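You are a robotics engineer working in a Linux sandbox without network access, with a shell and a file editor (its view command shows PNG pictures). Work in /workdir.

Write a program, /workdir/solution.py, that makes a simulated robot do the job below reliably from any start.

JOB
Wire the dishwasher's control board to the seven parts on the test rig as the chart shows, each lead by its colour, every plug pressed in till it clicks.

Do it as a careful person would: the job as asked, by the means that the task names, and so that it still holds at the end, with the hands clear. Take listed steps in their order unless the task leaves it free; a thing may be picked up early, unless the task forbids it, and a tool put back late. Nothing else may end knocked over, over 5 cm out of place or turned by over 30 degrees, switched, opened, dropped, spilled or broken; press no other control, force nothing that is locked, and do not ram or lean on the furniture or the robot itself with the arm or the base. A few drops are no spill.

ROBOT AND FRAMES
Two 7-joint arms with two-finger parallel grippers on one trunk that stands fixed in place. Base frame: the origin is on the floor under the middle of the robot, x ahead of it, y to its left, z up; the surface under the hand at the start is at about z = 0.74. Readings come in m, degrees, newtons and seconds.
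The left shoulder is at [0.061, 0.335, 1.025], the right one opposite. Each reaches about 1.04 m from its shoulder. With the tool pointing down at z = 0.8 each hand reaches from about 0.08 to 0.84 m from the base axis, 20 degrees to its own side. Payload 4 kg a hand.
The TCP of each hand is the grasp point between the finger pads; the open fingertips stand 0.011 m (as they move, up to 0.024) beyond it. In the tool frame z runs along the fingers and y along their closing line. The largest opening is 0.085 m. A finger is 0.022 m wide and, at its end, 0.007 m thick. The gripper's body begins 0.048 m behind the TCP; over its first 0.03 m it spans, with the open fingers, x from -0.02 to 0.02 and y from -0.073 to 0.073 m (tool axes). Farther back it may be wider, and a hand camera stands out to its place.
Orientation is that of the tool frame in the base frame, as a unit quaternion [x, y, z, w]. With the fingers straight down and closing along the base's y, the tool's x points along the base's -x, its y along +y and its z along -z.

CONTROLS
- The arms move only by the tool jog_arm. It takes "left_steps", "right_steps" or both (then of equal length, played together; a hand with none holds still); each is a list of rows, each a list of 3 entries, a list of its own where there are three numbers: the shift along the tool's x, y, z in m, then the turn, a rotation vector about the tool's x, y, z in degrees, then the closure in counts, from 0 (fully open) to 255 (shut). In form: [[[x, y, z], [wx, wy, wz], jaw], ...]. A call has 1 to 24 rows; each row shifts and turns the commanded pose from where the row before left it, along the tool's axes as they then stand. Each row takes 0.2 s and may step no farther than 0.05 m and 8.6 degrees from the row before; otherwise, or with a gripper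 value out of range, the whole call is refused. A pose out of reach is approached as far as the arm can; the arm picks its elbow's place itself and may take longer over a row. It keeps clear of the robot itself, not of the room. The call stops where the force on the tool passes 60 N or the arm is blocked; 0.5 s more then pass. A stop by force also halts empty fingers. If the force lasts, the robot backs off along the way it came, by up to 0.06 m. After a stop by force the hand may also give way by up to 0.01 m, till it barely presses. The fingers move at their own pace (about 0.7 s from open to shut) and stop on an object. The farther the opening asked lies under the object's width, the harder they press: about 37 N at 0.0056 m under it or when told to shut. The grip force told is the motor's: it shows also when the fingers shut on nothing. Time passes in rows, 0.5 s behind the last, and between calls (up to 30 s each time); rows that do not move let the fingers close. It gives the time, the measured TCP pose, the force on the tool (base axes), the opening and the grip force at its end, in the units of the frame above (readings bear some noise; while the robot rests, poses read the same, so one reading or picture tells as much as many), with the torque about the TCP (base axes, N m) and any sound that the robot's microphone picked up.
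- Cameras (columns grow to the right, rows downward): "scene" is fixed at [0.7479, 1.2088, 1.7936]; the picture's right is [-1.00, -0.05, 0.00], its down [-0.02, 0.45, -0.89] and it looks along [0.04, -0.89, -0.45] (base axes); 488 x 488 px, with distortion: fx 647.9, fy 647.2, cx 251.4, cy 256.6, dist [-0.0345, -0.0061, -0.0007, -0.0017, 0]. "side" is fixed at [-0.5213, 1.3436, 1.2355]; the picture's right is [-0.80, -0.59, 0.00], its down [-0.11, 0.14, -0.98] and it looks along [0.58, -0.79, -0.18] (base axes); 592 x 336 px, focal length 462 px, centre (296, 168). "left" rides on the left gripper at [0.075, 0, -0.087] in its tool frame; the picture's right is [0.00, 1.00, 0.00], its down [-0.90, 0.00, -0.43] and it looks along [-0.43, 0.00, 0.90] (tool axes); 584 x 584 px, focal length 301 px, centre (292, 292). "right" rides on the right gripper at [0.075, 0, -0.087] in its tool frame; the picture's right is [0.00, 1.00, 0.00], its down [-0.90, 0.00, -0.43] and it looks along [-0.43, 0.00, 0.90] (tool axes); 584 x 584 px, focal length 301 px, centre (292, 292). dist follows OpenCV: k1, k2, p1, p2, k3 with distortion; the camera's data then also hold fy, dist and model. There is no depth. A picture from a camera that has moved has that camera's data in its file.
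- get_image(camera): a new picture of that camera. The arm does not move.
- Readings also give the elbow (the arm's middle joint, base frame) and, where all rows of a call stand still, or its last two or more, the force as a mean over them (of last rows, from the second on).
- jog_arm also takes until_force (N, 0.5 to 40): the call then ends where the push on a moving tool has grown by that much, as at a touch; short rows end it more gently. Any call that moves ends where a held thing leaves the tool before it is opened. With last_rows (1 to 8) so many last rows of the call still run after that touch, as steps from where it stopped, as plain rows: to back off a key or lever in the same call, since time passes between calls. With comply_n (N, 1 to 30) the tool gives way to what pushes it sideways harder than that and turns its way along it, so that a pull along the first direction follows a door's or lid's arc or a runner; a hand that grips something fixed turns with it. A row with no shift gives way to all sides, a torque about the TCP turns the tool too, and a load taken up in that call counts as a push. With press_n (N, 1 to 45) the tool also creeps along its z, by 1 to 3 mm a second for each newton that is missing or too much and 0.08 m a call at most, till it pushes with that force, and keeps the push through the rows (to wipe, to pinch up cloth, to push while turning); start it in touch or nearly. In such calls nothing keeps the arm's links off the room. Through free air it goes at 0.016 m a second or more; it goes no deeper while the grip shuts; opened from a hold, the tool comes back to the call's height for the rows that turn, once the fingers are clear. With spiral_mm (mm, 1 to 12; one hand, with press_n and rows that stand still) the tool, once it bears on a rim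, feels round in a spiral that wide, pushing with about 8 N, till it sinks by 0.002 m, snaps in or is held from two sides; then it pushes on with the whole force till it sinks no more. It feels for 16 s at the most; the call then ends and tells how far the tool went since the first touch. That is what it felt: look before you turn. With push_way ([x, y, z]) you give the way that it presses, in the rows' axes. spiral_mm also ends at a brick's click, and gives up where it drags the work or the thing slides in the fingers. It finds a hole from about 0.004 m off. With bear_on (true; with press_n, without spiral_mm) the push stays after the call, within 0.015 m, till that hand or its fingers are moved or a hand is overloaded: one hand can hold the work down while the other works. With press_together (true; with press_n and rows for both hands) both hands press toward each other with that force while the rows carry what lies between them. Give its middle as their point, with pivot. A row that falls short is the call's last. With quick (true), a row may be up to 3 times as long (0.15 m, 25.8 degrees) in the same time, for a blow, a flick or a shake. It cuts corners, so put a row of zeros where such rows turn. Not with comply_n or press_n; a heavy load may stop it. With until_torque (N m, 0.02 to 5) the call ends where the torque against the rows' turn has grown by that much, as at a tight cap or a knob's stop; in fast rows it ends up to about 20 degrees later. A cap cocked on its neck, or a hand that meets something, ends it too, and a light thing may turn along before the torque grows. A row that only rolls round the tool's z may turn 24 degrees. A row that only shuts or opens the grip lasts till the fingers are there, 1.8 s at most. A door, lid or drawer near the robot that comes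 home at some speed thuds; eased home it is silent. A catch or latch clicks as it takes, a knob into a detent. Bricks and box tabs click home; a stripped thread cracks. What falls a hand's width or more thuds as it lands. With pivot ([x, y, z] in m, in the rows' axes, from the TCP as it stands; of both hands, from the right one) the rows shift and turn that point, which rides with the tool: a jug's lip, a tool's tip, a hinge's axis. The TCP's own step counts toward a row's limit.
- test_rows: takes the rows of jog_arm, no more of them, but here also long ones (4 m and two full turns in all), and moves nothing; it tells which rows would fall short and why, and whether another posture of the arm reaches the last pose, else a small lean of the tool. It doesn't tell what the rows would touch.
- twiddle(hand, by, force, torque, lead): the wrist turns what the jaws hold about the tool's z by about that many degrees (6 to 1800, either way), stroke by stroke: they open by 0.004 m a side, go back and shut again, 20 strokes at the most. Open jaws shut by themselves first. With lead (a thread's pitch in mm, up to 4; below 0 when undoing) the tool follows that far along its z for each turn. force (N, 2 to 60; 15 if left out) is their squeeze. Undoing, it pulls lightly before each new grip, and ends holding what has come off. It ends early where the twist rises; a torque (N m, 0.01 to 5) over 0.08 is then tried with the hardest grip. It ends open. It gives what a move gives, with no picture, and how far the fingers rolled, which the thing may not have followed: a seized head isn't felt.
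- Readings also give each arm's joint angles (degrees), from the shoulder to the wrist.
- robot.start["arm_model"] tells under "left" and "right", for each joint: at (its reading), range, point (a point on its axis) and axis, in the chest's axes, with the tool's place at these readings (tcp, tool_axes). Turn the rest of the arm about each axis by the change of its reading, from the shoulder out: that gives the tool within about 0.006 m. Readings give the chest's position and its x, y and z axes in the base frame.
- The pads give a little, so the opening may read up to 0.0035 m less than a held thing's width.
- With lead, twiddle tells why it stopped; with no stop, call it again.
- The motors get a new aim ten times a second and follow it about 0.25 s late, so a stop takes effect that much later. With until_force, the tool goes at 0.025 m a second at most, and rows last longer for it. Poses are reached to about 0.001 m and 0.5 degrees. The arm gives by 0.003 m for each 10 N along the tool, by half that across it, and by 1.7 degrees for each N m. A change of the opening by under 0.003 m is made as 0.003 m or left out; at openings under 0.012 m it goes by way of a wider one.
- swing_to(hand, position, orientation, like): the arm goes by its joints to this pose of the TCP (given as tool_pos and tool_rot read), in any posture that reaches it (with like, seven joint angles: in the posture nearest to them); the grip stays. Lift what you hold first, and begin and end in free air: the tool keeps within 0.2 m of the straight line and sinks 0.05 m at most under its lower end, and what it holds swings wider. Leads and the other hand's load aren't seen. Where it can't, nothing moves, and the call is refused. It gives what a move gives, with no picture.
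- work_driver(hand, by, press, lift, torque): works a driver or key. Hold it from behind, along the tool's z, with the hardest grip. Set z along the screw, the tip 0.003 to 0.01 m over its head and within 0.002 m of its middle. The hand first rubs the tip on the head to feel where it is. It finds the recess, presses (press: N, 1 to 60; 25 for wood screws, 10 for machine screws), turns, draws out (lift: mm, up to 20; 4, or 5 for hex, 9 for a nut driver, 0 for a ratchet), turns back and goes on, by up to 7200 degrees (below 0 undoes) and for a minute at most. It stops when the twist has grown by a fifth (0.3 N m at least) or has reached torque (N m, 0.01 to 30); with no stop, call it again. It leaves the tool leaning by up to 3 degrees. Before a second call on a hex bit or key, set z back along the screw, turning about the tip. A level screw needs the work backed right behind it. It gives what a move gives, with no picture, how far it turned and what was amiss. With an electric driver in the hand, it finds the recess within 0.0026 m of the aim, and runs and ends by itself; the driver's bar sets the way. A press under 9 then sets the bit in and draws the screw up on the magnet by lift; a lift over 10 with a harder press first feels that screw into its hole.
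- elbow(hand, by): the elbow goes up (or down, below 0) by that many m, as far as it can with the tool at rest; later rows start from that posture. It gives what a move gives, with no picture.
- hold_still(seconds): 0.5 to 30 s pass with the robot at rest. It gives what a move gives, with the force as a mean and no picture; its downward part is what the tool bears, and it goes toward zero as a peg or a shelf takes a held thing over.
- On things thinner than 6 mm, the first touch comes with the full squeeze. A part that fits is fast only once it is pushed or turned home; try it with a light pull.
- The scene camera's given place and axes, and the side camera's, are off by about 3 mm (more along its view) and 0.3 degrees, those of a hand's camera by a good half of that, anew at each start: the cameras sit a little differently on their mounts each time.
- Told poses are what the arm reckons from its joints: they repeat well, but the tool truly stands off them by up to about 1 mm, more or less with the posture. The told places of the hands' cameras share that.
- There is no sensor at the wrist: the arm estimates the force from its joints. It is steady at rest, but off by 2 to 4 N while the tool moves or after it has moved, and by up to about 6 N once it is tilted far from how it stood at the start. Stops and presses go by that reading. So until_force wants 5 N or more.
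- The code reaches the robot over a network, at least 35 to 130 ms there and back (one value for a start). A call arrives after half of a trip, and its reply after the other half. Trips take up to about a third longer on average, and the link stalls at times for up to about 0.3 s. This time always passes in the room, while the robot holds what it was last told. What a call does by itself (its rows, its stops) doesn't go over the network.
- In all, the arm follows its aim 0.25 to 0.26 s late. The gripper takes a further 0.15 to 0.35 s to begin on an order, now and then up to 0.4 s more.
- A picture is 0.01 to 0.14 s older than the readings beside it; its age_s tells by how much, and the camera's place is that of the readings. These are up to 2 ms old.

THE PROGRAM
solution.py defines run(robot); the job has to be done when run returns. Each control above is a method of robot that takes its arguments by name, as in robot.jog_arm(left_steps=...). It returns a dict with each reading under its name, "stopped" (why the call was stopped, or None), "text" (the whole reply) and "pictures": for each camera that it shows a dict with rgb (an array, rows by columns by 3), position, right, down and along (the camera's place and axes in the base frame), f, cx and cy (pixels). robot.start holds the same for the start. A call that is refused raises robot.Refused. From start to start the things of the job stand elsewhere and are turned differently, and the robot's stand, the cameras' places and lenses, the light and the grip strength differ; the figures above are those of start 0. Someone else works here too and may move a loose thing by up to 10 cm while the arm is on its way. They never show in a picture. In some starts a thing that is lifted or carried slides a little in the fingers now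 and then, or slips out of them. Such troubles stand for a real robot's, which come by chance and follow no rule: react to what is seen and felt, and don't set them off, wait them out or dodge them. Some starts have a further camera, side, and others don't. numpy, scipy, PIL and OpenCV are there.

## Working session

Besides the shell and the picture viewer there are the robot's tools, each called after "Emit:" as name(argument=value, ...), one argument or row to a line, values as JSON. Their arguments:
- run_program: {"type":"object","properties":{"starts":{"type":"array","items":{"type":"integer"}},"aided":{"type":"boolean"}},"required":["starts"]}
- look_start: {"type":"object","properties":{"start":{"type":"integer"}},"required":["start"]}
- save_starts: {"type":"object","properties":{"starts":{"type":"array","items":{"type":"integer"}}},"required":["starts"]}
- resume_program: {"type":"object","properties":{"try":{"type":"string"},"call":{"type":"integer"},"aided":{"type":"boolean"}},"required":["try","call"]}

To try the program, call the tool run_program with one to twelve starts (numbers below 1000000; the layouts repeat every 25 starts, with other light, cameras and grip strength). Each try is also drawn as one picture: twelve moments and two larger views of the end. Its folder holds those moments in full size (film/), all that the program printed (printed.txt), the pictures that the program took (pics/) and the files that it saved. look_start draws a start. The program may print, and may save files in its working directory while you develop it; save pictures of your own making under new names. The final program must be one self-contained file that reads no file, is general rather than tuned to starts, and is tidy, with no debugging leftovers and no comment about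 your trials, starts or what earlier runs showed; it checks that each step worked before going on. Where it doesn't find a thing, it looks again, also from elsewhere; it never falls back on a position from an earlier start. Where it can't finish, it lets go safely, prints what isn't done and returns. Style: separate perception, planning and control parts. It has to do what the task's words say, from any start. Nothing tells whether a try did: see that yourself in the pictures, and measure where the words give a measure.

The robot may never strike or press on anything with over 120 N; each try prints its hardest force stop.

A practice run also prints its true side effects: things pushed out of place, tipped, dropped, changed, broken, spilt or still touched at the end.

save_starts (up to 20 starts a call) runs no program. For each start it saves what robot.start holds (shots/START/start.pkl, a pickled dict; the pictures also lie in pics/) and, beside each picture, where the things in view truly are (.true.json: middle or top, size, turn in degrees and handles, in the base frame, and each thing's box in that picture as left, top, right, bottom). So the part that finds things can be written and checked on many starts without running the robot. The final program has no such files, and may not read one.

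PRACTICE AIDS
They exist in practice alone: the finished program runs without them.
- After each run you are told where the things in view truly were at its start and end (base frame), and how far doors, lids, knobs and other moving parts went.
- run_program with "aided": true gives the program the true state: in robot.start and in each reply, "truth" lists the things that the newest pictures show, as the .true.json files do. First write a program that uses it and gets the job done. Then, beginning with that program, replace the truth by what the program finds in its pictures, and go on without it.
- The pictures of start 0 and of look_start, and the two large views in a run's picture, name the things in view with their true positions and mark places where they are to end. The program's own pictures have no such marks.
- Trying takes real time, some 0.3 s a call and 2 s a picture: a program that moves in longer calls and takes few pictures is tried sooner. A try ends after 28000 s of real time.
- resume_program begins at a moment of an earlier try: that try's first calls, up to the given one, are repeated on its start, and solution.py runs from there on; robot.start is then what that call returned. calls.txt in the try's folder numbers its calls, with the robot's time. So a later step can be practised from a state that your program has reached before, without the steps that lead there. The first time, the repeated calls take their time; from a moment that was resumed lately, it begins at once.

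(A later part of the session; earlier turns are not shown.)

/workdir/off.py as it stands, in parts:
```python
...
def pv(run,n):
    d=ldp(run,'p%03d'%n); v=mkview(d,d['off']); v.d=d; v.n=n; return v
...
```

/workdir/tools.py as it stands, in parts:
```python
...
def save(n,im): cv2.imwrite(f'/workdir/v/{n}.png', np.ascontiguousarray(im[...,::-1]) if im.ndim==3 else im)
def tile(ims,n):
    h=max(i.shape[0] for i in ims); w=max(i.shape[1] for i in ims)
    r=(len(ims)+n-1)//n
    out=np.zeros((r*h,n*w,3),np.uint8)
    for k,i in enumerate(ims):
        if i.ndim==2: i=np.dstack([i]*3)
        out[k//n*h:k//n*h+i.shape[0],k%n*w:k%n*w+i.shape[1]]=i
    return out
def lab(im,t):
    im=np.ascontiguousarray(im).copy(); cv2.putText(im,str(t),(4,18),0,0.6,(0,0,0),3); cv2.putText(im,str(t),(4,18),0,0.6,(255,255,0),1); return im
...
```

```bash
cd /workdir && cat src/f_task.py; cat src/z_dev.py; cat build.sh
```

```text
# ======================================================================================
# The job
# ======================================================================================

class Job:
    """Wires lead after lead.

    A lead's plugs lie flat but go in nose down. So the right hand picks one up, lends it to the
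    left to take it anew from behind, and lets the lead dangle for the left to catch the other.
    It presses the first into its part, takes the second over and presses that into the board.
    """

    ATTEMPTS = 7                            # for each lead

    def __init__(self, robot):
        self.arms = Arms(robot)
        self.left, self.right = self.arms.hands
        self.seated = {}                    # socket: the colour of the plug that has clicked into it
        self.last_handled = {}              # colour: about where its lead was last
        self.missed = []                    # the places of plugs that could not be gripped

    # ---- looking

    def prepare(self):
        """Brings the arms into their working postures, calibrates the cameras and finds the rig."""
        arms, left, right = self.arms, self.left, self.right
        first = arms.robot.start["pictures"]
        arms.swing(left, PARKED, LEFT_POSTURE)
        left.camera_offset = camera_offset([first["left"], arms.picture(left)])
        arms.go({right: [Pose([0.5, -0.42, 1.08], turn(-100 * Z) @ UPRIGHT), looking_from([0.60, -0.39, 1.22])]}, swivel=8.4)
        picture = arms.picture(right)
        right.camera_offset = camera_offset([first["right"], picture])
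        self.overview = arms.view(right, picture)
        self.layout = Layout(self.find_rig())

    def find_rig(self):
        arms, right, names = self.arms, self.right, list(SOCKETS)
        wide = self.overview
        for elsewhere in ([0.56, -0.28, 1.12], [0.64, -0.5, 1.12], [0.52, -0.4, 1.1]):
            rig, views = spot_rig(wide, names), [wide]
            for side in (0.06, -0.06):
                arms.go({right: [looking_from(rig.apply([0.02, side, 0.23]))]})
                views.append(arms.view(right))
            rig, contrast = fit_rig(views, rig, names, [0.002, 0.002, 0.003, 0.6])
            if np.median(contrast) >= OPEN_MOUTH:
                return rig
            arms.go({right: [looking_from(elsewhere)]})
            wide = arms.view(right)
        raise Trouble("the rig was not found")

    def look(self, pose):
        self.arms.go({self.right: route(self.right.pose, pose)})
        return self.arms.view(self.right)

    def best_plug(self, view, colour):
        """The plug to pick in this view: one that was missed the least, then the nearest."""
        plugs = lying_plugs(view, colour, self.layout.lying_height, self.layout.off_rig)
        return min(plugs, default=None, key=lambda p: (sum(np.linalg.norm(p.p - m) < 0.015 for m in self.missed), p.p[0]))

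    def find_plug(self, colour):
        if colour not in self.last_handled and (plug := self.best_plug(self.overview, colour)):
            return plug
        for pose in self.layout.lookouts(self.last_handled.get(colour, self.right.pose.p)):
            if plug := self.best_plug(self.look(pose), colour):
                return plug
        raise Trouble(f"no {colour} plug was found")

    def inspect(self):
        """Looks where the rig stands now and whether the plugs are still in; feels for those not seen."""
        view = self.look(self.layout.over_rig())
        self.layout = layout = Layout(follow_rig(view, self.layout.rig, self.seated))
        unseen = list(self.seated)
        for side in (0, 0.07, -0.07):
            if side and unseen:
                view = self.look(layout.over_rig(side))
            unseen = [socket for socket in unseen if not shows_plug(view, self.seated[socket], layout.seat(socket))]
        for socket in unseen:
            self.grasp_seated(socket)
            self.arms.let_go(self.right, 0.11)

    # ---- getting a lead in hand

    def pick(self, colour):
        """The right hand takes a lying plug from above."""
        arms, right = self.arms, self.right
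        plug = self.find_plug(colour)
        right.jaw = ROUND_BODY
        for _ in range(3):
            aim, self.last_handled[colour] = plug, plug.p
            self.missed.append(aim.p)
            view = self.look(top_grasp(aim).along(-0.06 * Z))
            self.missed.pop()
            plug = self.best_plug(view, colour)
            if not plug:
                self.missed.append(aim.p)
                raise Trouble(f"the {colour} plug is not where it was seen")
            if plug.distance(aim) < 0.012 and plug.angle(aim) < 20:
                break
        grasp = top_grasp(plug)
        self.missed.append(plug.p)
        arms.go({right: [grasp.along(-0.025 * Z)]}, step=0.02, within=0.002)
        arms.go({right: [grasp]}, step=0.005, within=0.0015, until_force=12)
        held = right.pose.inv() @ plug
        arms.clasp(right, Pose(held.p * [1, 0, 1], turn(Y * np.degrees(np.arctan2(held.R[0, 2], held.R[2, 2])))))
        self.missed.pop()
        arms.move({right: right.pose.shifted(0.03 * Z)}, step=0.015)

    def regrip(self, colour):
        """The left hand holds the plug by its nose while the right goes round to take it from behind."""
        arms, left, right, station = self.arms, self.left, self.right, self.layout.regrip
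        goal = right.placing(station)
        lifted = raised(Pose(right.pose.p, halfway(right.pose, goal).R), 1.11)
        arms.go({right: [raised(right.pose, 0.9), lifted, goal]}, within=0.003)
        self.last_handled[colour] = station.p
        left.jaw = ROUND_NOSE
        arms.go({left: [(station @ nose_grasp(20)).along(-back * Z) for back in (0.14, 0.04)]})
        plug = self.see_held(right, colour, [0.003, 0.001, 0.003], [0, 6, 0])
        pinch = plug @ nose_grasp(20)
        arms.go({left: [pinch.along(-0.02 * Z), pinch]}, step=0.012, within=0.001)
        arms.clasp(left, nose_grasp(20).inv())
        arms.grip(right, ROUND_BODY)
        arms.go({right: [plug @ body_grasp(slant) for slant in (70, 50, SLANT)]}, within=0.001)
        self.hand_over()

    def see_held(self, hand, colour, shift, twist):
        """Where the plug in this hand truly is, by both cameras."""
        views = [self.arms.view(h) for h in self.arms.hands]
        return fit_plug(views, colour, hand.plug, shift, twist)[0]

    def hand_over(self):
        self.arms.clasp(self.right, body_grasp(SLANT).inv())
        self.arms.let_go(self.left, 0.06)

    def catch(self, colour):
        """The right hand lets the lead dangle, and the left takes its free plug by the nose."""
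        arms, left, right, station = self.arms, self.left, self.right, self.layout.dangle
        goal = right.placing(station)
        if right.pose.p[2] < 1.05:
            arms.move({right: raised(right.pose, goal.p[2])}, until_force=14)
        self.last_handled[colour] = station.p
        plug = Pose(station.p + HANGING, UPRIGHT)
        left.jaw = ROUND_HANGING
        arms.go({left: [(plug @ nose_grasp(0)).along(-back * Z) for back in (0.13, 0.07)], right: [goal, goal]})
        plug, _ = fit_plug([arms.view(left)], colour, plug, [0.012, 0.012, 0.008], [2, 2, 15])
        for _ in range(4):
            arms.go({left: [hanging_grasp(Pose(plug.p, UPRIGHT)).along(-0.03 * Z)]}, step=0.02)
            before = plug
            plug, match = hanging_plug(arms.view(left), colour, Pose(plug.p, UPRIGHT), [0.004, 0.005, 0.003])
            if match < 0.6:
                raise Trouble(f"the free {colour} plug was not seen")
            if abs(yaw_of(plug)) > 30 and abs(heading(right.pose)) < 20:
                swivel = Pose(plug.p, turn(-Z * np.clip(yaw_of(plug), -45, 45))) @ Pose(-plug.p)
                arms.move({right: swivel @ right.pose}, swivel=4)
            elif plug.distance(before) < 0.008:
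                break
        pinch = hanging_grasp(plug)
        arms.go({left: [pinch.along(-0.025 * Z), pinch]}, step=0.012, within=0.001)
        arms.clasp(left, nose_grasp(0).inv())

    def take(self, colour):
        """The right hand takes the plug that the left holds."""
        arms, left, right = self.arms, self.left, self.right
        ready = (left.plug @ body_grasp(SLANT)).along(-0.05 * Z)
        arms.go({right: [ready.shifted(Y * (right.pose.p[1] - ready.p[1])), ready]})
        grasp = self.see_held(left, colour, [0.001, 0.003, 0.002], [7, 0, 0]) @ body_grasp(SLANT)
        arms.go({right: [grasp.along(-0.025 * Z), grasp]}, step=0.015, within=0.001)
        self.hand_over()

    def grasp_seated(self, socket):
        """The right hand takes hold of the plug in this socket; if there is none, the socket is free."""
        arms, right = self.arms, self.right
        grasp = self.layout.seat(socket) @ body_grasp(SLANT)
        right.jaw = ROUND_BODY
        arms.go({right: route(right.pose, grasp.shifted(0.035 * Z))})
        arms.go({right: [grasp]}, step=0.005, within=0.0015, until_force=12)
        right.held = body_grasp(SLANT).inv()
        arms.grip(right, SHUT)
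        if right.gap < BODY_GAP[0]:
            del self.seated[socket]

    def unplug(self, socket):
        """Pulls a lead's plug out again, so as to catch the other one, which has got away."""
        self.grasp_seated(socket)
        start = self.right.plug
        del self.seated[socket]
        self.arms.go({self.right: [self.right.placing(start.shifted(0.04 * Z))]}, step=0.005)

    # ---- plugging in

    def carry(self, socket):
        """Brings the right hand's plug over its socket; the left follows with the other plug, or parks."""
        arms, left, right = self.arms, self.left, self.right
        seat = self.layout.seat(socket)
        above = right.placing(seat.shifted(0.1 * Z))
        if left.held:
            hover = within_reach(left.placing(Pose(seat.p + [-0.09, 0.105, 0.15], UPRIGHT)), "left", Z)
            if right.pose.p[2] > 1.05:
                arms.move({left: left.pose.shifted(0.1 * Z), right: right.pose.shifted([0, -0.09, -0.04])})
            arms.go({left: [hover.shifted(0.05 * Z), hover], right: [above.shifted(0.06 * Z), above]})
        else:
            arms.go({left: [left.pose.along(-0.08 * Z).shifted(0.05 * Z), PARKED], right: [right.pose, above]})

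    def plug_in(self, colour, socket):
        """Sets the plug into the socket's mouth, feeling for it if need be, and presses till it clicks."""
        arms, right = self.arms, self.right
        seat = self.layout.seat(socket)

        def height():
            return right.plug.p[2] - seat.p[2]

        for spiral in (4, 7):
            arms.go({right: [right.placing(seat.shifted(0.03 * Z))]}, step=0.025)
            fit_plug([arms.view(right)], colour, right.plug, [0.002, 0.001, 0.001], [0, 4, 0])
            arms.go({right: [right.placing(seat.shifted(0.013 * Z))]}, step=0.01, within=0.001)
            clicks = arms.clicks
            arms.press(right, 10)
            if arms.clicks == clicks and (height() > IN_MOUTH or spiral > 4):
                arms.press(right, 35, spiral_mm=spiral)
            if arms.clicks == clicks and height() < ON_RIM:
                arms.press(right, 45)
            arms.press(right, 2)
            if arms.clicks > clicks:
                self.seated[socket] = colour
                break
        arms.let_go(right, 0.11)
        if socket not in self.seated:
            raise Trouble(f"no click at {socket}")

    # ---- the whole

    def unwired(self, colour):
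        return [socket for socket in CHART[colour] if socket not in self.seated]

    def wire(self, colour):
        """Carries on with this lead from whatever the hands hold."""
        left, right = self.left, self.right
        while sockets := self.unwired(colour):
            if not right.held:
                if left.held:
                    self.take(colour)
                elif len(sockets) == 1:
                    self.unplug(*set(CHART[colour]) - set(sockets))
                else:
                    self.pick(colour)
            elif right.held.R[2, 2] < 0.6:
                self.regrip(colour)
            elif len(sockets) == 2 and not left.held:
                self.catch(colour)
            else:
                self.carry(sockets[0])
                self.plug_in(colour, sockets[0])

    def recover(self):
        """After a trouble: clears the empty hands away and, with both empty, looks the rig over."""
        arms, left, right = self.arms, self.left, self.right
        if not right.held:
            arms.let_go(right, 0.11 if right.pose.p[2] < 0.86 else 0.04)
        if not left.held and left.pose.distance(PARKED) > 0.02:
            arms.let_go(left, 0.06)
            arms.go({left: [left.pose.along(-0.08 * Z).shifted(0.05 * Z), PARKED]})
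        if not left.held and not right.held:
            self.inspect()

    def put_down(self):
        """Lowers what the hands hold and lets go of it."""
        for hand, height in ((self.right, 0.83), (self.left, 0.88)):
            if hand.held:
                with suppress(Trouble):
                    self.arms.move({hand: hand.pose.shifted(Z * min(0, height - hand.pose.p[2]))}, until_force=10)
                with suppress(Trouble):
                    self.arms.let_go(hand, 0.11)

    def wire_all(self):
        attempts = dict.fromkeys(CHART, self.ATTEMPTS)
        troubled = False
        while waiting := [colour for colour in CHART if self.unwired(colour) and attempts[colour]]:
            colour = waiting[0]
            attempts[colour] -= 1
            try:
                if troubled:
                    self.recover()
                self.wire(colour)
                self.inspect()
                troubled = False
            except Trouble as trouble:
                print(f"{colour} lead: {trouble}")
                troubled = True
            if not attempts[colour]:
                self.put_down()
        if troubled:
            self.recover()


def run(robot):
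    job = Job(robot)
    try:
        job.prepare()
        job.wire_all()
    except Trouble as trouble:
        print(f"Stopped: {trouble}")
        job.put_down()
    for colour in CHART:
        if job.unwired(colour):
            print(f"Not done: the {colour} lead is not plugged into {' and '.join(job.unwired(colour))}.")


# ---- development logging (not part of the final program)
import pickle, builtins, traceback, time as _time
np.set_printoptions(precision=3, suppress=True, linewidth=250)
_LOG=[None]; _S={'n':0,'step':'','colour':'','truth':None,'rep':None,'calls':0,'t0':0}
def log(*a):
    if _LOG[0] is None: _LOG[0]=open('log.txt','w')
    builtins.print(*a,file=_LOG[0],flush=True)
def print(*a): log('PRINT',*a)
def snd(rep): return ' | '.join([l for l in rep['text'].split('\n') if l and l!='taken' and not l.startswith(('left_','right_','chest','time_s','head','left joints','right joints'))])[:300]
def _mm(v): return (np.asarray(v)*1e3).round(1)
_call=Arms.call
def _c(s,control,**k):
    _S['calls']+=1; _S['arms']=s
    r=_call(s,control,**k)
    if 'time_s' in r and 'left_tool_pos' in r: _S['rep']=r
    if control=='get_image':
        _S['n']+=1; _S['truth']=r.get('truth')
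        d={k:v for k,v in (_S['rep'] or s.robot.start).items() if k.startswith(('left_','right_','time'))}
        d.update(truth=r.get('truth'),off={h.side:h.camera_offset for h in s.hands},held={h.side:None if h.held is None else (h.held.p,h.held.R) for h in s.hands},step=_S['step'],colour=_S['colour'])
        d['pictures']={k:dict(v,rgb=cv2.imencode('.png',v['rgb'])[1]) for k,v in r['pictures'].items()}
        pickle.dump(d,open('p%03d.pkl'%_S['n'],'wb')); tx=''
        T=[t for t in _S['truth'] or [] if t['name']==_S['colour']+' harness plug']
        for h in s.hands:
            if h.held and T:
                e=min((np.array(t['centre'])-h.plug.apply([0,0,-.0072]) for t in T),key=np.linalg.norm)
                if np.linalg.norm(e)<.03: tx+=' inhand %s %s'%(h.side[0],_mm(h.plug.R.T@e))
        log('   pic',_S['n'],k['camera'][0],tx,snd(r) if 'heard' in r['text'] else '')
    else:
        for h in s.hands:
            if h.side+'_steps' in k or k.get('hand')==h.side:
                opts={x:k[x] for x in k if x in('press_n','spiral_mm','until_force')}
                log('   mv',h.side[0],h.jaw,opts or '',_mm(h.pose.p),'q',np.array(r[h.side+'_joint angles']).astype(int),'f',np.array(r[h.side+'_wrist_force']).round(),'gap',h.gap,'plug %s'%_mm(h.plug.p) if h.held and 'press_n' in k else '','t',r['time_s'],'c',_S['calls'],snd(r))
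    return r
Arms.call=_c
_view=Arms.view
def _v(s,*a,**k):
    v=_view(s,*a,**k); v.n=_S['n']; return v
Arms.view=_v
_fit_plug=fit_plug; _FITS=[]
def fit_plug(views,colour,guess,*a,**k):
    P,m=_fit_plug(views,colour,guess,*a,**k)
    T=[t for t in _S['truth'] or [] if t['name']==colour+' harness plug']; tx=''
    if T:
        t=min(T,key=lambda t:np.linalg.norm(P.apply([0,0,-.0072])-t['centre'])); tx='vs truth %s tilt %s yaw %s'%(_mm(P.apply([0,0,-.0072])-t['centre']),t.get('tilt'),t.get('yaw'))
    D=guess.inv()@P
    if m>0.4 or _S['step']!='pick': log('   fit',[v.n for v in views],'%.2f'%m,_mm(P.p),'d',_mm(D.p),rotvec(D.R).round(0),'yaw %d'%yaw_of(P) if _S['step']=='catch' else '',tx)
    _FITS.append(dict(step=_S['step'],colour=colour,views=[v.n for v in views],guess=(guess.p,guess.R),fit=(P.p,P.R),m=m,args=(a,k))); pickle.dump(_FITS,open('fits.pkl','wb'))
    return P,m
_fit_rig=fit_rig
def fit_rig(views,rig,names,*a,**k):
    r,c=_fit_rig(views,rig,names,*a,**k); log('   rig',_mm(r.p),'d',_mm(r.p-rig.p),rotvec(r.R)[2].round(2),c.round(1)); return r,c
def _step(name):
    f=getattr(Job,name)
    def g(self,*a,**k):
        _S['step']=name
        if a and isinstance(a[0],str) and a[0] in CHART: _S['colour']=a[0]
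        log('==',name,*[x for x in a if isinstance(x,str)],'| t',_S['rep'] and _S['rep']['time_s'],'call',_S['calls'],'wall',int(_time.time()-_S['t0']))
        if hasattr(self,'layout'): pickle.dump(dict(seated=self.seated,rig=(self.layout.rig.p,self.layout.rig.R),last=self.last_handled,hands={h.side:(h.jaw,h.camera_offset,h.held and (h.held.p,h.held.R)) for h in self.arms.hands}),open('s%04d.pkl'%_S['calls'],'wb'))
        try: return f(self,*a,**k)
        except Trouble as e: log('!! TROUBLE',name,e); raise
    setattr(Job,name,g)
for _n in 'prepare pick regrip catch carry plug_in take unplug grasp_seated inspect recover put_down'.split():
    if hasattr(Job,_n): _step(_n)
_run=run
def run(robot):
    _S['t0']=_time.time()
    try: _run(robot)
    except Exception: log(traceback.format_exc()); builtins.print(traceback.format_exc()[-200:])
    log('END wall',int(_time.time()-_S['t0']))
#!/bin/bash
# build.sh [final]
cd /workdir
if [ "$1" = final ]; then cat src/[a-f]_*.py > solution.py; else cat src/[a-f]_*.py src/z_dev.py $1 > solution.py; fi
python3 -c "import solution" && wc -l solution.py
```

```bash
cd /workdir; cat tools.py off.py; cat sm.py lg.sh; cat inj.py mkinj.py; ls runs | tail -30
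```

```text
import pickle, numpy as np, cv2, json
def st(i): return pickle.load(open(f'/workdir/shots/{i}/start.pkl','rb'))
def save(n,im): cv2.imwrite(f'/workdir/v/{n}.png', np.ascontiguousarray(im[...,::-1]) if im.ndim==3 else im)
def tile(ims,n):
    h=max(i.shape[0] for i in ims); w=max(i.shape[1] for i in ims)
    r=(len(ims)+n-1)//n
    out=np.zeros((r*h,n*w,3),np.uint8)
    for k,i in enumerate(ims):
        if i.ndim==2: i=np.dstack([i]*3)
        out[k//n*h:k//n*h+i.shape[0],k%n*w:k%n*w+i.shape[1]]=i
    return out
def lab(im,t):
    im=np.ascontiguousarray(im).copy(); cv2.putText(im,str(t),(4,18),0,0.6,(0,0,0),3); cv2.putText(im,str(t),(4,18),0,0.6,(255,255,0),1); return im
def ld(run,n): return pickle.load(open(f'/workdir/runs/{run}/{n}.pkl','rb'))
def pic(run,n):
    d=ld(run,n); return list(d['pictures'].values())[0]
def up(im,k): return cv2.resize(np.ascontiguousarray(im),None,fx=k,fy=k,interpolation=cv2.INTER_CUBIC)
def proj(c,P):
    P=np.asarray(P,float); d=P-c['position']; z=d@c['along']
    x,y=d@c['right']/z,d@c['down']/z
    if 'dist' in c and c['dist'] is not None:
        k=c['dist']; r2=x*x+y*y
        if c.get('model','radial')=='radial':
            s=1+k[0]*r2+k[1]*r2**2+k[4]*r2**3
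            x,y=x*s+2*k[2]*x*y+k[3]*(r2+2*x*x),y*s+k[2]*(r2+2*y*y)+2*k[3]*x*y
    return np.stack([c['cx']+c['f']*x,c['cy']+c.get('fy',c['f'])*y],-1)
def ray(c,uv):
    uv=np.asarray(uv,float)
    d=c['along']+(uv[...,:1]-c['cx'])/c['f']*c['right']+(uv[...,1:]-c['cy'])/c['f']*c['down']
    return d/np.linalg.norm(d,axis=-1,keepdims=True)
def onz(c,uv,z):
    d=ray(c,uv); return c['position']+d*((z-c['position'][2])/d[...,2:])
def tri(obs):
    A=0;b=0
    for c,uv in obs:
        d=ray(c,uv); M=np.eye(3)-np.outer(d,d); A=A+M; b=b+M@c['position']
    P=np.linalg.solve(A,b); return P,[np.round(proj(c,P)-uv,1).tolist() for c,uv in obs]
def ldp(run,n):
    d=ld(run,n)
    for k,v in d['pictures'].items():
        if v['rgb'].ndim<3: v['rgb']=cv2.imdecode(v['rgb'],1)
    return d
def picp(run,n,cam=None):
    d=ldp(run,n)['pictures']; return d[cam] if cam else list(d.values())[0]
# offline helpers
from tools import *
import time
for _f in ('a_base','b_model','c_percept','d_plan'): exec(open(f'/workdir/src/{_f}.py').read())
np.set_printoptions(precision=2,suppress=True,linewidth=200)
def hp(d,s): return Pose(d[s+'_tool_pos'],Rotation.from_quat(d[s+'_tool_rot']).as_matrix())
def mkview(d,off,cam=None):
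    cam=cam or list(d['pictures'])[0]
    return View(d['pictures'][cam],off[cam],[(hp(d,s),d[s+'_finger_gap']) for s in ('left','right')])
def calib(run):
    s=ldp(run,'start')['pictures']
    return {'right':camera_offset([s['right'],picp(run,'ov')]),'left':camera_offset([s['left'],picp(run,'l0')])}
def draw(v,poses,k=4,half=40,col=(0,255,255),at=None):
    c=v.project((at or poses[0]).apply(BODY[0])); M=np.array([[k,0,(half-c[0])*k],[0,k,(half-c[1])*k]])
    im=cv2.warpAffine((v.rgb*255).astype(np.uint8),M,(2*half*k,2*half*k),flags=cv2.INTER_CUBIC)
    for j,P in enumerate(poses):
        for m,h in (BODY,NOSE):
            C=np.array([[a,b,c_] for a in(-1,1) for b in(-1,1) for c_ in(-1,1)])*h+m
            uv=v.project(P.apply(C))@M[:,:2].T+M[:,2]
            cv2.polylines(im,[cv2.convexHull((uv*16).astype(np.int32))],True,[col,(255,0,255),(255,255,255)][j%3],1,cv2.LINE_AA,4)
    return im
def pv(run,n):
    d=ldp(run,'p%03d'%n); v=mkview(d,d['off']); v.d=d; v.n=n; return v
def fits(run): return pickle.load(open(f'/workdir/runs/{run}/fits.pkl','rb'))
def tr(v,col,P):
    T=[t for t in v.d['truth'] or [] if t['name']==col+' harness plug']
    if not T: return None
    return min(T,key=lambda t:np.linalg.norm(P.apply([0,0,-.0072])-t['centre']))
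import sys,re
ab=dict(prepare='',pick='P',regrip='G',catch='C',carry='',plug_in='I',take='T',unplug='U',grasp_seated='s',inspect='.',recover='r',put_down='D')
lim=int(sys.argv[2])
for s in sys.argv[3:]:
    out=''; col=None; c=0
    for l in open(f'/workdir/runs/{sys.argv[1]}_start{s}/log.txt'):
        m=re.search(r' c (\d+)',l)
        if m: c=int(m[1])
        if l.startswith('=='):
            w=l.split()
            if w[2] in 'purple orange green yellow blue red black'.split() and w[2]!=col: col=w[2]; out+=' '+col[:3]+':'
            out+=ab.get(w[1],w[1][:2])
        elif l.startswith('##'): out+='#'
        elif l.startswith('PRINT'):
            t=re.sub(r'PRINT (\w+ lead: )?|stopped in row \d+ |; the commanded.*| hand|the ','',l.strip()); out+='[%d %s]'%(c,t[:38])
        elif 'heard' in l and (h:=re.findall(r'heard: ([^|\n]*)',l)[0].strip())!='snap': out+='{%d %s}'%(c,h)
        elif 'spiral' in l: out+='~'
        elif l.startswith('Traceback'): out+=' CRASH'
    print(s,out[:lim],'\n')
#!/bin/bash
# lg.sh RUN START FROM_PATTERN NLINES
grep -A${4:-30} -m1 -E "$3" runs/$1_start$2/log.txt | sed -E 's/ +/ /g; s/\[ /[/g; s/the right tool went since the first touch://; s/stopped in row . \(right hand\): it sank.*//' | cut -c1-${5:-200}


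# ---- dev: forced drops, to exercise the recoveries. (colour, step, nth entry into the step, nth jog in it, hand)
_PLANS=PLANS_HERE
_I={'plan':[],'entry':{},'jog':0}
def _count(name):
    f=getattr(Job,name)
    def g(self,*a,**k):
        col=a[0] if a and a[0] in CHART else _S['colour']
        _I['entry'][col,name]=_I['entry'].get((col,name),0)+1; _I['jog']=0
        return f(self,*a,**k)
    setattr(Job,name,g)
for _n in 'pick regrip catch carry plug_in take unplug'.split(): _count(_n)
_move=Arms.move
def _m(s,*a,**k):
    _move(s,*a,**k); _I['jog']+=1
    for it in list(_I['plan']):
        c,st,n,j,side=it
        if (c,st,n,j)==(_S['colour'],_S['step'],_I['entry'].get((c,st)),_I['jog']):
            _I['plan'].remove(it); log('## FORCED DROP',it)
            for h in s.hands:
                if h.side[0] in side: s.grip(h,120); s.stay(h,3); s.grip(h,SHUT)
            raise Trouble('forced drop')
Arms.move=_m
_run2=run
def run(robot):
    _I['plan']=list(_PLANS.get(int(round(robot.start['right_tool_pos'][1]*-1e4)),[]))
    _run2(robot)
import sys
from tools import *
def mk(plans):
    P={int(round(st(i)['right_tool_pos'][1]*-1e4)):v for i,v in plans.items()}
    open('inj_now.py','w').write(open('inj.py').read().replace('PLANS_HERE',repr(P)))
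009_start5
009_start6
009_start9
010_start0
010_start1
010_start24
011_start0
011_start1
011_start24
011_start7
012_start0
012_start1
012_start19
012_start2
012_start24
012_start5
012_start7
012_start9
013_start0
013_start19
013_start2
013_start24
013_start5
013_start9
014_start0
014_start19
014_start2
014_start24
014_start5
014_start9
```

```bash
cd /workdir && for s in 5 19; do echo == $s; grep -n -i "stopped" runs/014_start$s/log.txt | sed -E 's/ +/ /g' | cut -c1-330 | grep -v "it sank" | head; cat runs/014_start$s/printed.txt | head; done; ls runs/014_start5 | grep -v pkl; grep -i -n "force\|stop" runs/014_start5/calls.txt | head -20
```

```text
== 5
378: mv r 255 {'press_n': 45} [ 686.3 -207.4 800.1] q [ 25 45 16 102 57 -2 -75] f [-3. -0. 4.] gap 0.0168 plug [ 700.4 -207.4 771.4] t 396.6 c 265 heard: snap | stops so far: 1, the hardest at 60 N | stopped in row 6 (right hand): the force on the tool passed its limit at 60 N (the readings are from after the stop); the commande
516: mv r 255 {'press_n': 45} [ 763.3 -237.2 800.2] q [ 10 50 0 88 38 8 -46] f [-3. -0. 3.] gap 0.0168 plug [ 777.7 -237.2 771.7] t 518.4 c 354 heard: snap | stops so far: 2, the hardest at 67 N | stopped in row 6 (right hand): the force on the tool passed its limit at 67 N (the readings are from after the stop); the commanded p
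615: mv r 255 {'press_n': 45} [ 763.2 -357.4 800.3] q [-5 50 -4 89 5 5 0] f [-3. -0. 3.] gap 0.0168 plug [ 777.4 -357.3 771.7] t 611.0 c 423 heard: snap | stops so far: 3, the hardest at 67 N | stopped in row 6 (right hand): the force on the tool passed its limit at 60 N (the readings are from after the stop); the commanded pose
== 19
76: mv r 255 {'press_n': 45} [ 662.4 -447.1 800.3] q [-27 45 -18 107 -35 -5 52] f [1. 3. 4.] gap 0.0167 plug [ 676.5 -447.5 771.6] t 74.6 c 53 heard: snap | stops so far: 1, the hardest at 60 N | stopped in row 6 (right hand): the force on the tool passed its limit at 60 N (the readings are from after the stop); the commanded po
202: mv r 255 {'press_n': 45} [ 560.6 -486.4 806.6] q [-56 48 -45 122 -49 -20 83] f [-0. 1. 6.] gap 0.0173 plug [ 574.7 -486.7 777.9] t 220.2 c 142 heard: snap | stops so far: 2, the hardest at 60 N | stopped in row 6 (right hand): the force on the tool passed its limit at 60 N (the readings are from after the stop); the command
482: mv r 255 {'press_n': 45} [ 742.1 -278.8 800.2] q [ 7 48 2 93 34 5 -41] f [-2. 2. 5.] gap 0.0167 plug [ 756.1 -279.2 771.5] t 482.8 c 335 heard: snap | stops so far: 3, the hardest at 60 N | stopped in row 6 (right hand): the force on the tool passed its limit at 60 N (the readings are from after the stop); the commanded pos
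calls.txt
film
film.png
log.txt
pics
printed.txt
solution.py
```

```bash
cd /workdir && python3 sm.py 014 700 5 19 24 2; ./lg.sh 014 5 "== plug_in" 22 230
```

```text
5  pur:PGCI~TI~. ora:PGCI~TI~. gre:PGCI~TI~. yel:PGCITI. blu:PGC[334 left missed plug]rCITI. red:PGCITI~. bla:PGCI~TI. 

19  pur:PGCITI~. ora:PGCITI~. gre:PGCITI~. yel:PGCI~TI~. blu:PGCITI. red:PGCITI~. bla:PGCITI~. 

24  pur:PGCI~TI~. ora:PGCITI~. gre:PGCITI~. yel:PGCI~TI~~[295 no click at J2]r.Us{306 pop}C[311 free yellow plug was not seen]rC[319 free yellow plug was not seen]rC[327 free yellow plug was not seen]rC[335 free yellow plug was not seen]rC[343 free yellow plug was not seen]rC[351 free yellow plug was not seen]Dr. blu:PGCI~TI~. red:PGCI~TI~. bla:PGCI~TI.[574 Not done: yellow lead is not plugged i] 

2  pur:PGCITI~. ora:PGCITI. gre:PGC[183 left missed plug]rCITI~. yel:PGC[264 left missed plug]rC[276 left missed plug]rCITI~. blu:PGCI~TI~. red:PGCI~TI~. bla:PGCI~[518 no click at dry fan]rTC[529 (right): force on tool changed by as m]rC[536 free black plug was not seen]rC[544 free black plug was not seen]rC[552 free black plug was not seen]rC[560 free black plug was not seen]rC[568 free black plug was not seen]Dr.ssssssssssss[672 Not done: purple lead is not plugged i][672 Not done: orange lead is not plugged i][672 Not done: green lead is not plugged in][672 Not done: yellow lead is not plugged i][672 Not done: blue lead is not plugged int][672 Not done: red lead is not plugged into][672 Not 

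== plug_in purple dispenser | t 75.2 call 47 wall 124
 mv r 255 [686.4 -407.7 834.1] q [-12 40 -3 101 -35 6 44] f [1. -1. -0.] gap 0.0171 t 77.2 c 48 
 pic 10 r inhand l [-0.1 2.3 -0.4] inhand r [0.3 -0.6 0.2] 
 fit [10] 0.25 [700.5 -406.4 805. ] d [0.8 -1.1 -0. ] [0. -2. 0.] vs truth [0.8 0.6 0.2] tilt 1 yaw -179.0
 mv r 255 [685.7 -406.9 816.2] q [-13 43 -6 102 -35 3 45] f [1. -0. 0.] gap 0.0171 t 78.4 c 50 
 mv r 255 [686.3 -406.9 817.5] q [-14 42 -6 102 -35 2 45] f [0. -0. 1.] gap 0.0171 t 79.2 c 51 
 mv r 255 {'press_n': 10} [686.3 -406.9 812.5] q [-15 43 -8 102 -34 0 45] f [-3. 1. 10.] gap 0.0171 plug [699.9 -406.9 783.6] t 81.0 c 52 
 mv r 255 {'press_n': 35, 'spiral_mm': 4} [682.5 -406.5 802.8] q [-22 46 -19 109 -28 -16 44] f [3. -0. -5.] gap 0.0171 plug [699. -407.6 775.4] t 88.2 c 53  [-0.0041, 0.0005, -0.0099] | heard: snap | 
 mv r 255 {'press_n': 2} [682.4 -406.4 802.7] q [-22 46 -20 109 -28 -16 43] f [-0. -0. 2.] gap 0.0171 plug [699. -407.6 775.4] t 90.0 c 54 
 mv r 165 [682.1 -406.5 801.4] q [-22 47 -20 109 -28 -16 43] f [1. -1. 0.] gap 0.03 t 91.2 c 55 
 mv r 165 [611.8 -402.9 885.6] q [-25 30 -20 120 -29 -10 41] f [0. -0. 0.] gap 0.03 t 92.8 c 56 
== take purple | t 92.8 call 56 wall 174
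 mv r 165 [570.3 -402.8 997.2] q [-4 12 9 112 -22 25 31] f [-1. -1. -1.] gap 0.03 t 94.1 c 57 
 mv r 165 [569.2 -301.8 995.7] q [19 11 17 114 -4 22 1] f [-0. 0. 1.] gap 0.03 t 95.3 c 58 
 pic 11 l inhand l [0.1 1.2 -0.3] 
 pic 12 r inhand l [0.1 1.2 -0.3] 
 fit [11, 12] 0.63 [610.2 -300.3 926. ] d [0.3 -1.5 -0.5] [4. 0. 0.] vs truth [0.2 2.2 0.1] tilt 5 yaw 0.0
 mv r 165 [583.9 -303.7 976.2] q [7 15 8 113 -17 19 13] f [0. 0. 2.] gap 0.03 t 96.9 c 61 
 mv r 165 [597.2 -302.6 954.5] q [5 18 5 113 -20 15 16] f [-0. -0. -0.] gap 0.03 t 98.1 c 62 
 mv r 255 [596.5 -304.2 954.9] q [5 18 5 113 -19 15 16] f [-0. -4. -0.] gap 0.0176 t 99.3 c 63 
 mv l 185 [609.7 -290.4 913.1] q [7 91 -66 58 133 -32 -50] f [1. 0. 0.] gap 0.0227 t 100.5 c 64 
 mv l 185 [609.3 -231.2 913.5] q [0 90 -66 66 134 -32 -48] f [2. 1. -0.] gap 0.0227 t 102.5 c 65 
== carry J7 | t 102.5 call 65 wall 189
```

```bash
cd /workdir && ./lg.sh 014 24 "== plug_in yellow J2" 50 260
```

```text
== plug_in yellow J2 | t 408.9 call 281 wall 787
 mv r 255 [566.9 -350.4 838.9] q [-34 39 -43 124 115 25 -105] f [1. 2. 1.] gap 0.0173 t 410.2 c 282 
 pic 44 r inhand r [-0.2 0.6 3.1] 
 fit [44] 0.55 [580.7 -349.3 809.6] d [0.4 -1.1 0.2] [0. 3. 0.] vs truth [0.3 1.7 2.8] tilt 2 yaw -2.0
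 mv r 255 [567.2 -350.2 822.1] q [-34 42 -44 125 120 28 -108] f [2. 1. 3.] gap 0.0173 t 411.4 c 284 
 mv r 255 {'press_n': 10} [567.4 -350.1 819.7] q [-34 43 -44 125 121 29 -109] f [-1. 1. 9.] gap 0.0173 plug [580.9 -350.2 790.7] t 413.2 c 285 
 mv r 255 {'press_n': 35, 'spiral_mm': 4} [565.4 -350.7 818.7] q [-36 45 -47 126 123 33 -111] f [1. -1. 8.] gap 0.0168 plug [579.3 -351.2 789.9] t 430.0 c 286  [-0.0018, -0.0007, -0.001]
 mv r 255 {'press_n': 2} [565.6 -350.7 818.8] q [-36 45 -47 126 122 33 -111] f [3. -1. 2.] gap 0.0168 plug [579.4 -351.2 790. ] t 431.8 c 287 
 mv r 255 [565.5 -347.2 838.1] q [-35 40 -45 124 113 26 -102] f [2. 1. 2.] gap 0.0168 t 432.6 c 288 
 pic 45 r inhand r [0.4 -0.1 2.1] 
 fit [45] 0.60 [579.6 -347.7 808.7] d [1. 0.7 0.2] [0. 4. 0.] vs truth [0.1 -0.7 1.9] tilt 3 yaw 0.0
 mv r 255 [566.3 -350.5 822.2] q [-36 43 -46 125 119 30 -106] f [1. 2. 2.] gap 0.0168 t 433.8 c 290 
 mv r 255 {'press_n': 10} [566.4 -351. 819.5] q [-36 44 -47 125 120 31 -107] f [-3. 2. 10.] gap 0.0168 plug [579.8 -351.1 790.5] t 435.6 c 291 
 mv r 255 {'press_n': 35, 'spiral_mm': 7} [564. -351.2 818.5] q [-38 46 -50 127 124 36 -110] f [1. -2. 9.] gap 0.0168 plug [578.2 -351.5 789.9] t 452.3 c 292  [-0.0024, -0.0004, -0.001]
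 mv r 255 {'press_n': 2} [564.2 -351.2 818.6] q [-38 46 -50 127 123 35 -110] f [4. -2. 1.] gap 0.0168 plug [578.3 -351.4 789.9] t 454.1 c 293 
 mv r 165 [564.1 -351.2 818.6] q [-38 46 -50 127 123 35 -110] f [-0. 2. 1.] gap 0.0301 t 455.9 c 294 
 mv r 165 [499.6 -347.8 909.8] q [-46 22 -52 132 98 17 -93] f [2. 1. 1.] gap 0.0301 t 457.5 c 295 
!! TROUBLE plug_in no click at J2
PRINT yellow lead: no click at J2
== recover | t 457.5 call 295 wall 910
 mv r 165 [478. -347.9 942.1] q [-59 16 -64 133 71 15 -67] f [1. 2. 1.] gap 0.0301 t 458.8 c 296 
== inspect | t 458.8 call 296 wall 912
 mv r 165 [477.4 -348. 959.9] q [-69 17 -76 131 63 20 -58] f [0. 1. 1.] gap 0.0301 t 459.5 c 297 
 mv r 165 [534. -442.9 960. ] q [-72 33 -75 118 63 30 -40] f [0. 3. 1.] gap 0.0301 t 460.9 c 298 
 mv r 165 [534.1 -441.5 936.1] q [-68 32 -68 120 69 24 -46] f [0. 2. 2.] gap 0.0301 t 461.6 c 299 
 pic 46 r 
 rig [579.8 -443.7 779.9] d [0.3 -1.2 -0. ] -0.41 [0.3 0.7 0.8 0.7 0.7 0.7 0.7]
== unplug door latch | t 461.6 call 300 wall 916
== grasp_seated door latch | t 461.6 call 300 wall 916
 mv r 165 [534.1 -442.4 960.7] q [-72 32 -74 118 62 29 -40] f [2. 2. 0.] gap 0.0301 t 462.7 c 301 
 mv r 165 [667.5 -294.1 959.7] q [-31 39 -59 98 68 42 -57] f [-0. 2. 1.] gap 0.0301 t 465.0 c 302 
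 mv r 165 [667.1 -293.8 837.7] q [-24 48 -45 105 95 32 -84] f [2. 2. 2.] gap 0.0301 t 466.5 c 303 
 mv r 165 {'until_force': 12} [667.4 -294.2 803.3] q [-23 52 -43 106 104 32 -92] f [2. 2. 2.] gap 0.0301 t 469.2 c 304 
 mv r 255 [667.3 -294.4 803.4] q [-23 52 -43 106 104 32 -92] f [1. 1. 2.] gap 0.0173 t 470.4 c 305 
 mv r 255 [667. -294.4 842. ] q [-24 47 -45 105 93 31 -83] f [2. 2. 1.] gap 0.0173 t 473.5 c 306 heard: pop
== catch yellow | t 473.5 call 306 wall 943
 mv r 255 {'until_force': 14} [666.7 -294.4 1154.1] q [-34 32 -72 73 49 67 -35] f [-0. 2. 1.] gap 0.0173 t 486.6 c 307 
 mv l 150 [657.7 -60.7 870.6] q [-12 88 -50 63 129 -55 -46] f [2. 1. -0.] gap 0.0347 t 489.9 c 308 
 mv r 255 [597.9 -203.8 1154. ] q [-29 24 -73 82 47 66 -47] f [1. 2. 1.] gap 0.0173 t 489.9 c 308 
 mv l 150 [657.5 -122.9 868.7] q [-6 90 -52 60 128 -51 -47] f [0. 3. 0.] gap 0.0347 t 491.7 c 309 
 mv r 255 [596.3 -203.6 1154.1] q [-29 24 -73 82 47 66 -47] f [2. 2. 1.] gap 0.0173 t 491.7 c 309 
 pic 47 l inhand r [0.3 -0.6 0.3] 
 fit [47] 0.06 [661. -209.4 887.2] d [4. 5.7 -6.2] [-0. 1. -5.] yaw 4 vs truth [88. 21.6 -21.6] tilt 38 yaw -76.0
 mv l 150 [660.4 -168.6 874.5] q [-1 90 -52 55 126 -50 -48] f [-1. 2. -1.] gap 0.0347 t 493.2 c 311 
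 pic 48 l inhand r [0.4 0.1 0.3] 
 fit [48] 0.10 [657.9 -204.6 885.5] d [-3.2 -4.8 1.7] [0. 2. -16.] yaw 16 vs truth [85.6 25.3 -23.3] tilt 38 yaw -77.0
 fit [48] 0.13 [659.3 -206.4 883.5] d [-3.3 -0.9 3.7] [2. 1. 13.] yaw -57 vs truth [87. 23.5 -25.3] tilt 38 yaw -77.0
 fit [48] 0.12 [658.9 -208.3 883.9] d [-0.7 -2.3 3.4] [-2. 1. 6.] yaw 38 vs truth [86.6 21.7 -24.9] tilt 38 yaw -77.0
 fit [48] 0.11 [659.2 -206.3 884.2] d [3.2 -1.9 3. ] [-2. 0. -12.] yaw -77 vs truth [86.9 23.7 -24.6] tilt 38 yaw -77.0
!! TROUBLE catch the free yellow plug was not seen
PRINT yellow lead: the free yellow plug was not seen
```

```bash
cd /workdir && ./lg.sh 014 2 "== plug_in black dry" 36 300
```

```text
== plug_in black dry fan | t 696.3 call 503 wall 1338
 mv r 255 [757.4 -488.5 834. ] q [-11 48 7 83 -41 19 48] f [-3. 3. 1.] gap 0.0172 t 697.5 c 504 
 pic 77 r 
 fit [77] 0.53 [771.4 -489.2 805.1] d [0.5 0.2 -0.1] [-0. -1. -0.] 
 mv r 255 [757.4 -488.1 815.7] q [-12 50 7 83 -41 18 48] f [-2. 2. 1.] gap 0.0172 t 698.7 c 506 
 mv r 255 {'press_n': 10} [756.9 -488.1 810. ] q [-12 50 5 83 -41 17 49] f [-6. 2. 9.] gap 0.0172 plug [770.2 -488.6 780.9] t 700.4 c 507 
 mv r 255 {'press_n': 45} [760.8 -488.3 799.8] q [-15 52 2 84 -42 13 52] f [-14. 4. 34.] gap 0.0167 plug [774.7 -488.9 771. ] t 702.2 c 508 
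 mv r 255 {'press_n': 2} [761.1 -488.3 799.9] q [-14 52 3 83 -41 15 50] f [3. -0. 2.] gap 0.0167 plug [774.6 -488.8 770.9] t 704.0 c 509 
 mv r 255 [754.5 -488.4 830.7] q [-11 48 8 83 -39 20 46] f [-1. 1. 1.] gap 0.0167 t 705.1 c 510 
 pic 78 r 
 fit [78] 0.48 [763. -489.3 801.5] d [-4.5 0.6 0. ] [-0. -8. -0.] 
 mv r 255 [757.6 -487.6 815.8] q [-12 50 5 83 -40 17 49] f [-1. 2. 2.] gap 0.0167 t 706.4 c 512 
 mv r 255 {'press_n': 10} [759. -488.3 804.6] q [-14 51 3 84 -40 15 50] f [-2. -0. 5.] gap 0.0167 plug [772.6 -488.9 775.7] t 708.2 c 513 
 mv r 255 {'press_n': 35, 'spiral_mm': 7} [758.2 -488.9 799.9] q [-17 51 -1 85 -40 11 52] f [-3. 3. 4.] gap 0.0167 plug [772.6 -489.4 771.4] t 718.0 c 514  [-0.0009, -0.0005, -0.0047] | 
 mv r 255 {'press_n': 45} [757.8 -489. 799.8] q [-19 52 -4 86 -40 8 53] f [-26. 7. 44.] gap 0.0172 plug [772.6 -489.5 771.5] t 719.7 c 515 
 mv r 255 {'press_n': 2} [758.5 -489. 799.9] q [-17 51 -1 85 -39 11 51] f [-4. 2. 1.] gap 0.0172 plug [772.7 -489.5 771.3] t 721.5 c 516 
 mv r 165 [759.1 -489. 801.7] q [-17 51 -1 85 -39 11 51] f [-2. 1. 1.] gap 0.0297 t 722.7 c 517 
 mv r 165 [695.8 -487.4 892.1] q [-17 37 1 96 -37 16 49] f [-1. 2. -1.] gap 0.0297 t 724.2 c 518 
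!! TROUBLE plug_in no click at dry fan
PRINT black lead: no click at dry fan
== recover | t 724.2 call 518 wall 1463
 mv r 165 [673.7 -486.7 924.1] q [-17 31 2 98 -35 19 48] f [-0. 1. -1.] gap 0.0297 t 725.2 c 519 
== take black | t 725.2 call 519 wall 1467
 mv r 165 [638.6 -485.9 995.8] q [-21 24 2 94 -30 36 52] f [-1. 2. 0.] gap 0.0297 t 726.2 c 520 
 mv r 165 [638.1 -389.7 995.2] q [-7 20 5 100 -24 29 37] f [-2. 1. -1.] gap 0.0297 t 727.3 c 521 
 pic 79 l 
 pic 80 r 
 fit [79, 80] 0.31 [678.8 -382.3 923.9] d [0.4 -1.2 -0.2] [-2. 0. -0.] 
 mv r 165 [652. -383.4 974. ] q [-5 23 5 100 -24 25 37] f [-2. 2. -0.] gap 0.0297 t 728.7 c 524 
 mv r 165 [665.6 -383. 952.7] q [-5 26 4 100 -24 22 38] f [-2. 2. 1.] gap 0.0297 t 729.8 c 525 
 mv r 255 [665.7 -382.6 952.8] q [-6 26 4 100 -24 22 38] f [-3. 4. 2.] gap 0.0172 t 731.2 c 526 
 mv l 185 [677. -372.6 911.6] q [25 90 -44 30 109 -40 -53] f [2. 3. 3.] gap 0.0229 t 732.5 c 527 
 mv l 185 [668.9 -312.8 911.8] q [15 86 -47 48 104 -38 -41] f [1. 3. 3.] gap 0.0229 t 733.9 c 528 
== catch black | t 733.9 call 528 wall 1499
 mv r 255 {'until_force': 14} [666.4 -385.7 1075.1] q [0 20 12 85 -18 44 29] f [-0. -0. -7.] gap 0.0172 t 740.1 c 529 stopped in row 5 (right hand): the force on the tool changed by as much as was asked; the commanded pose now lies on the row's line, as far along as the tool got
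!! TROUBLE catch stopped in row 5 (right hand): the force on the tool changed by as much as was asked; the commanded pose now lies on the row's line, as far along as the tool got
PRINT black lead: stopped in row 5 (right hand): the force on the tool changed by as much as was asked; the commanded pose now lies on the row's line, as far along as the tool got
```

```bash
cd /workdir && cat > t1.py <<'E'
from off import *
ims=[]
for run,ns in (('014_start24',(42,43,44,45)),('014_start2',(77,78,79,80))):
    for n in ns:
        v=pv(run,n); ims.append(lab((v.rgb*255).astype(np.uint8)[100:520,82:502],f'{run[4:]} {n}'))
save('a',tile(ims,4))
E
python3 t1.py
```

```text
(no output)
```

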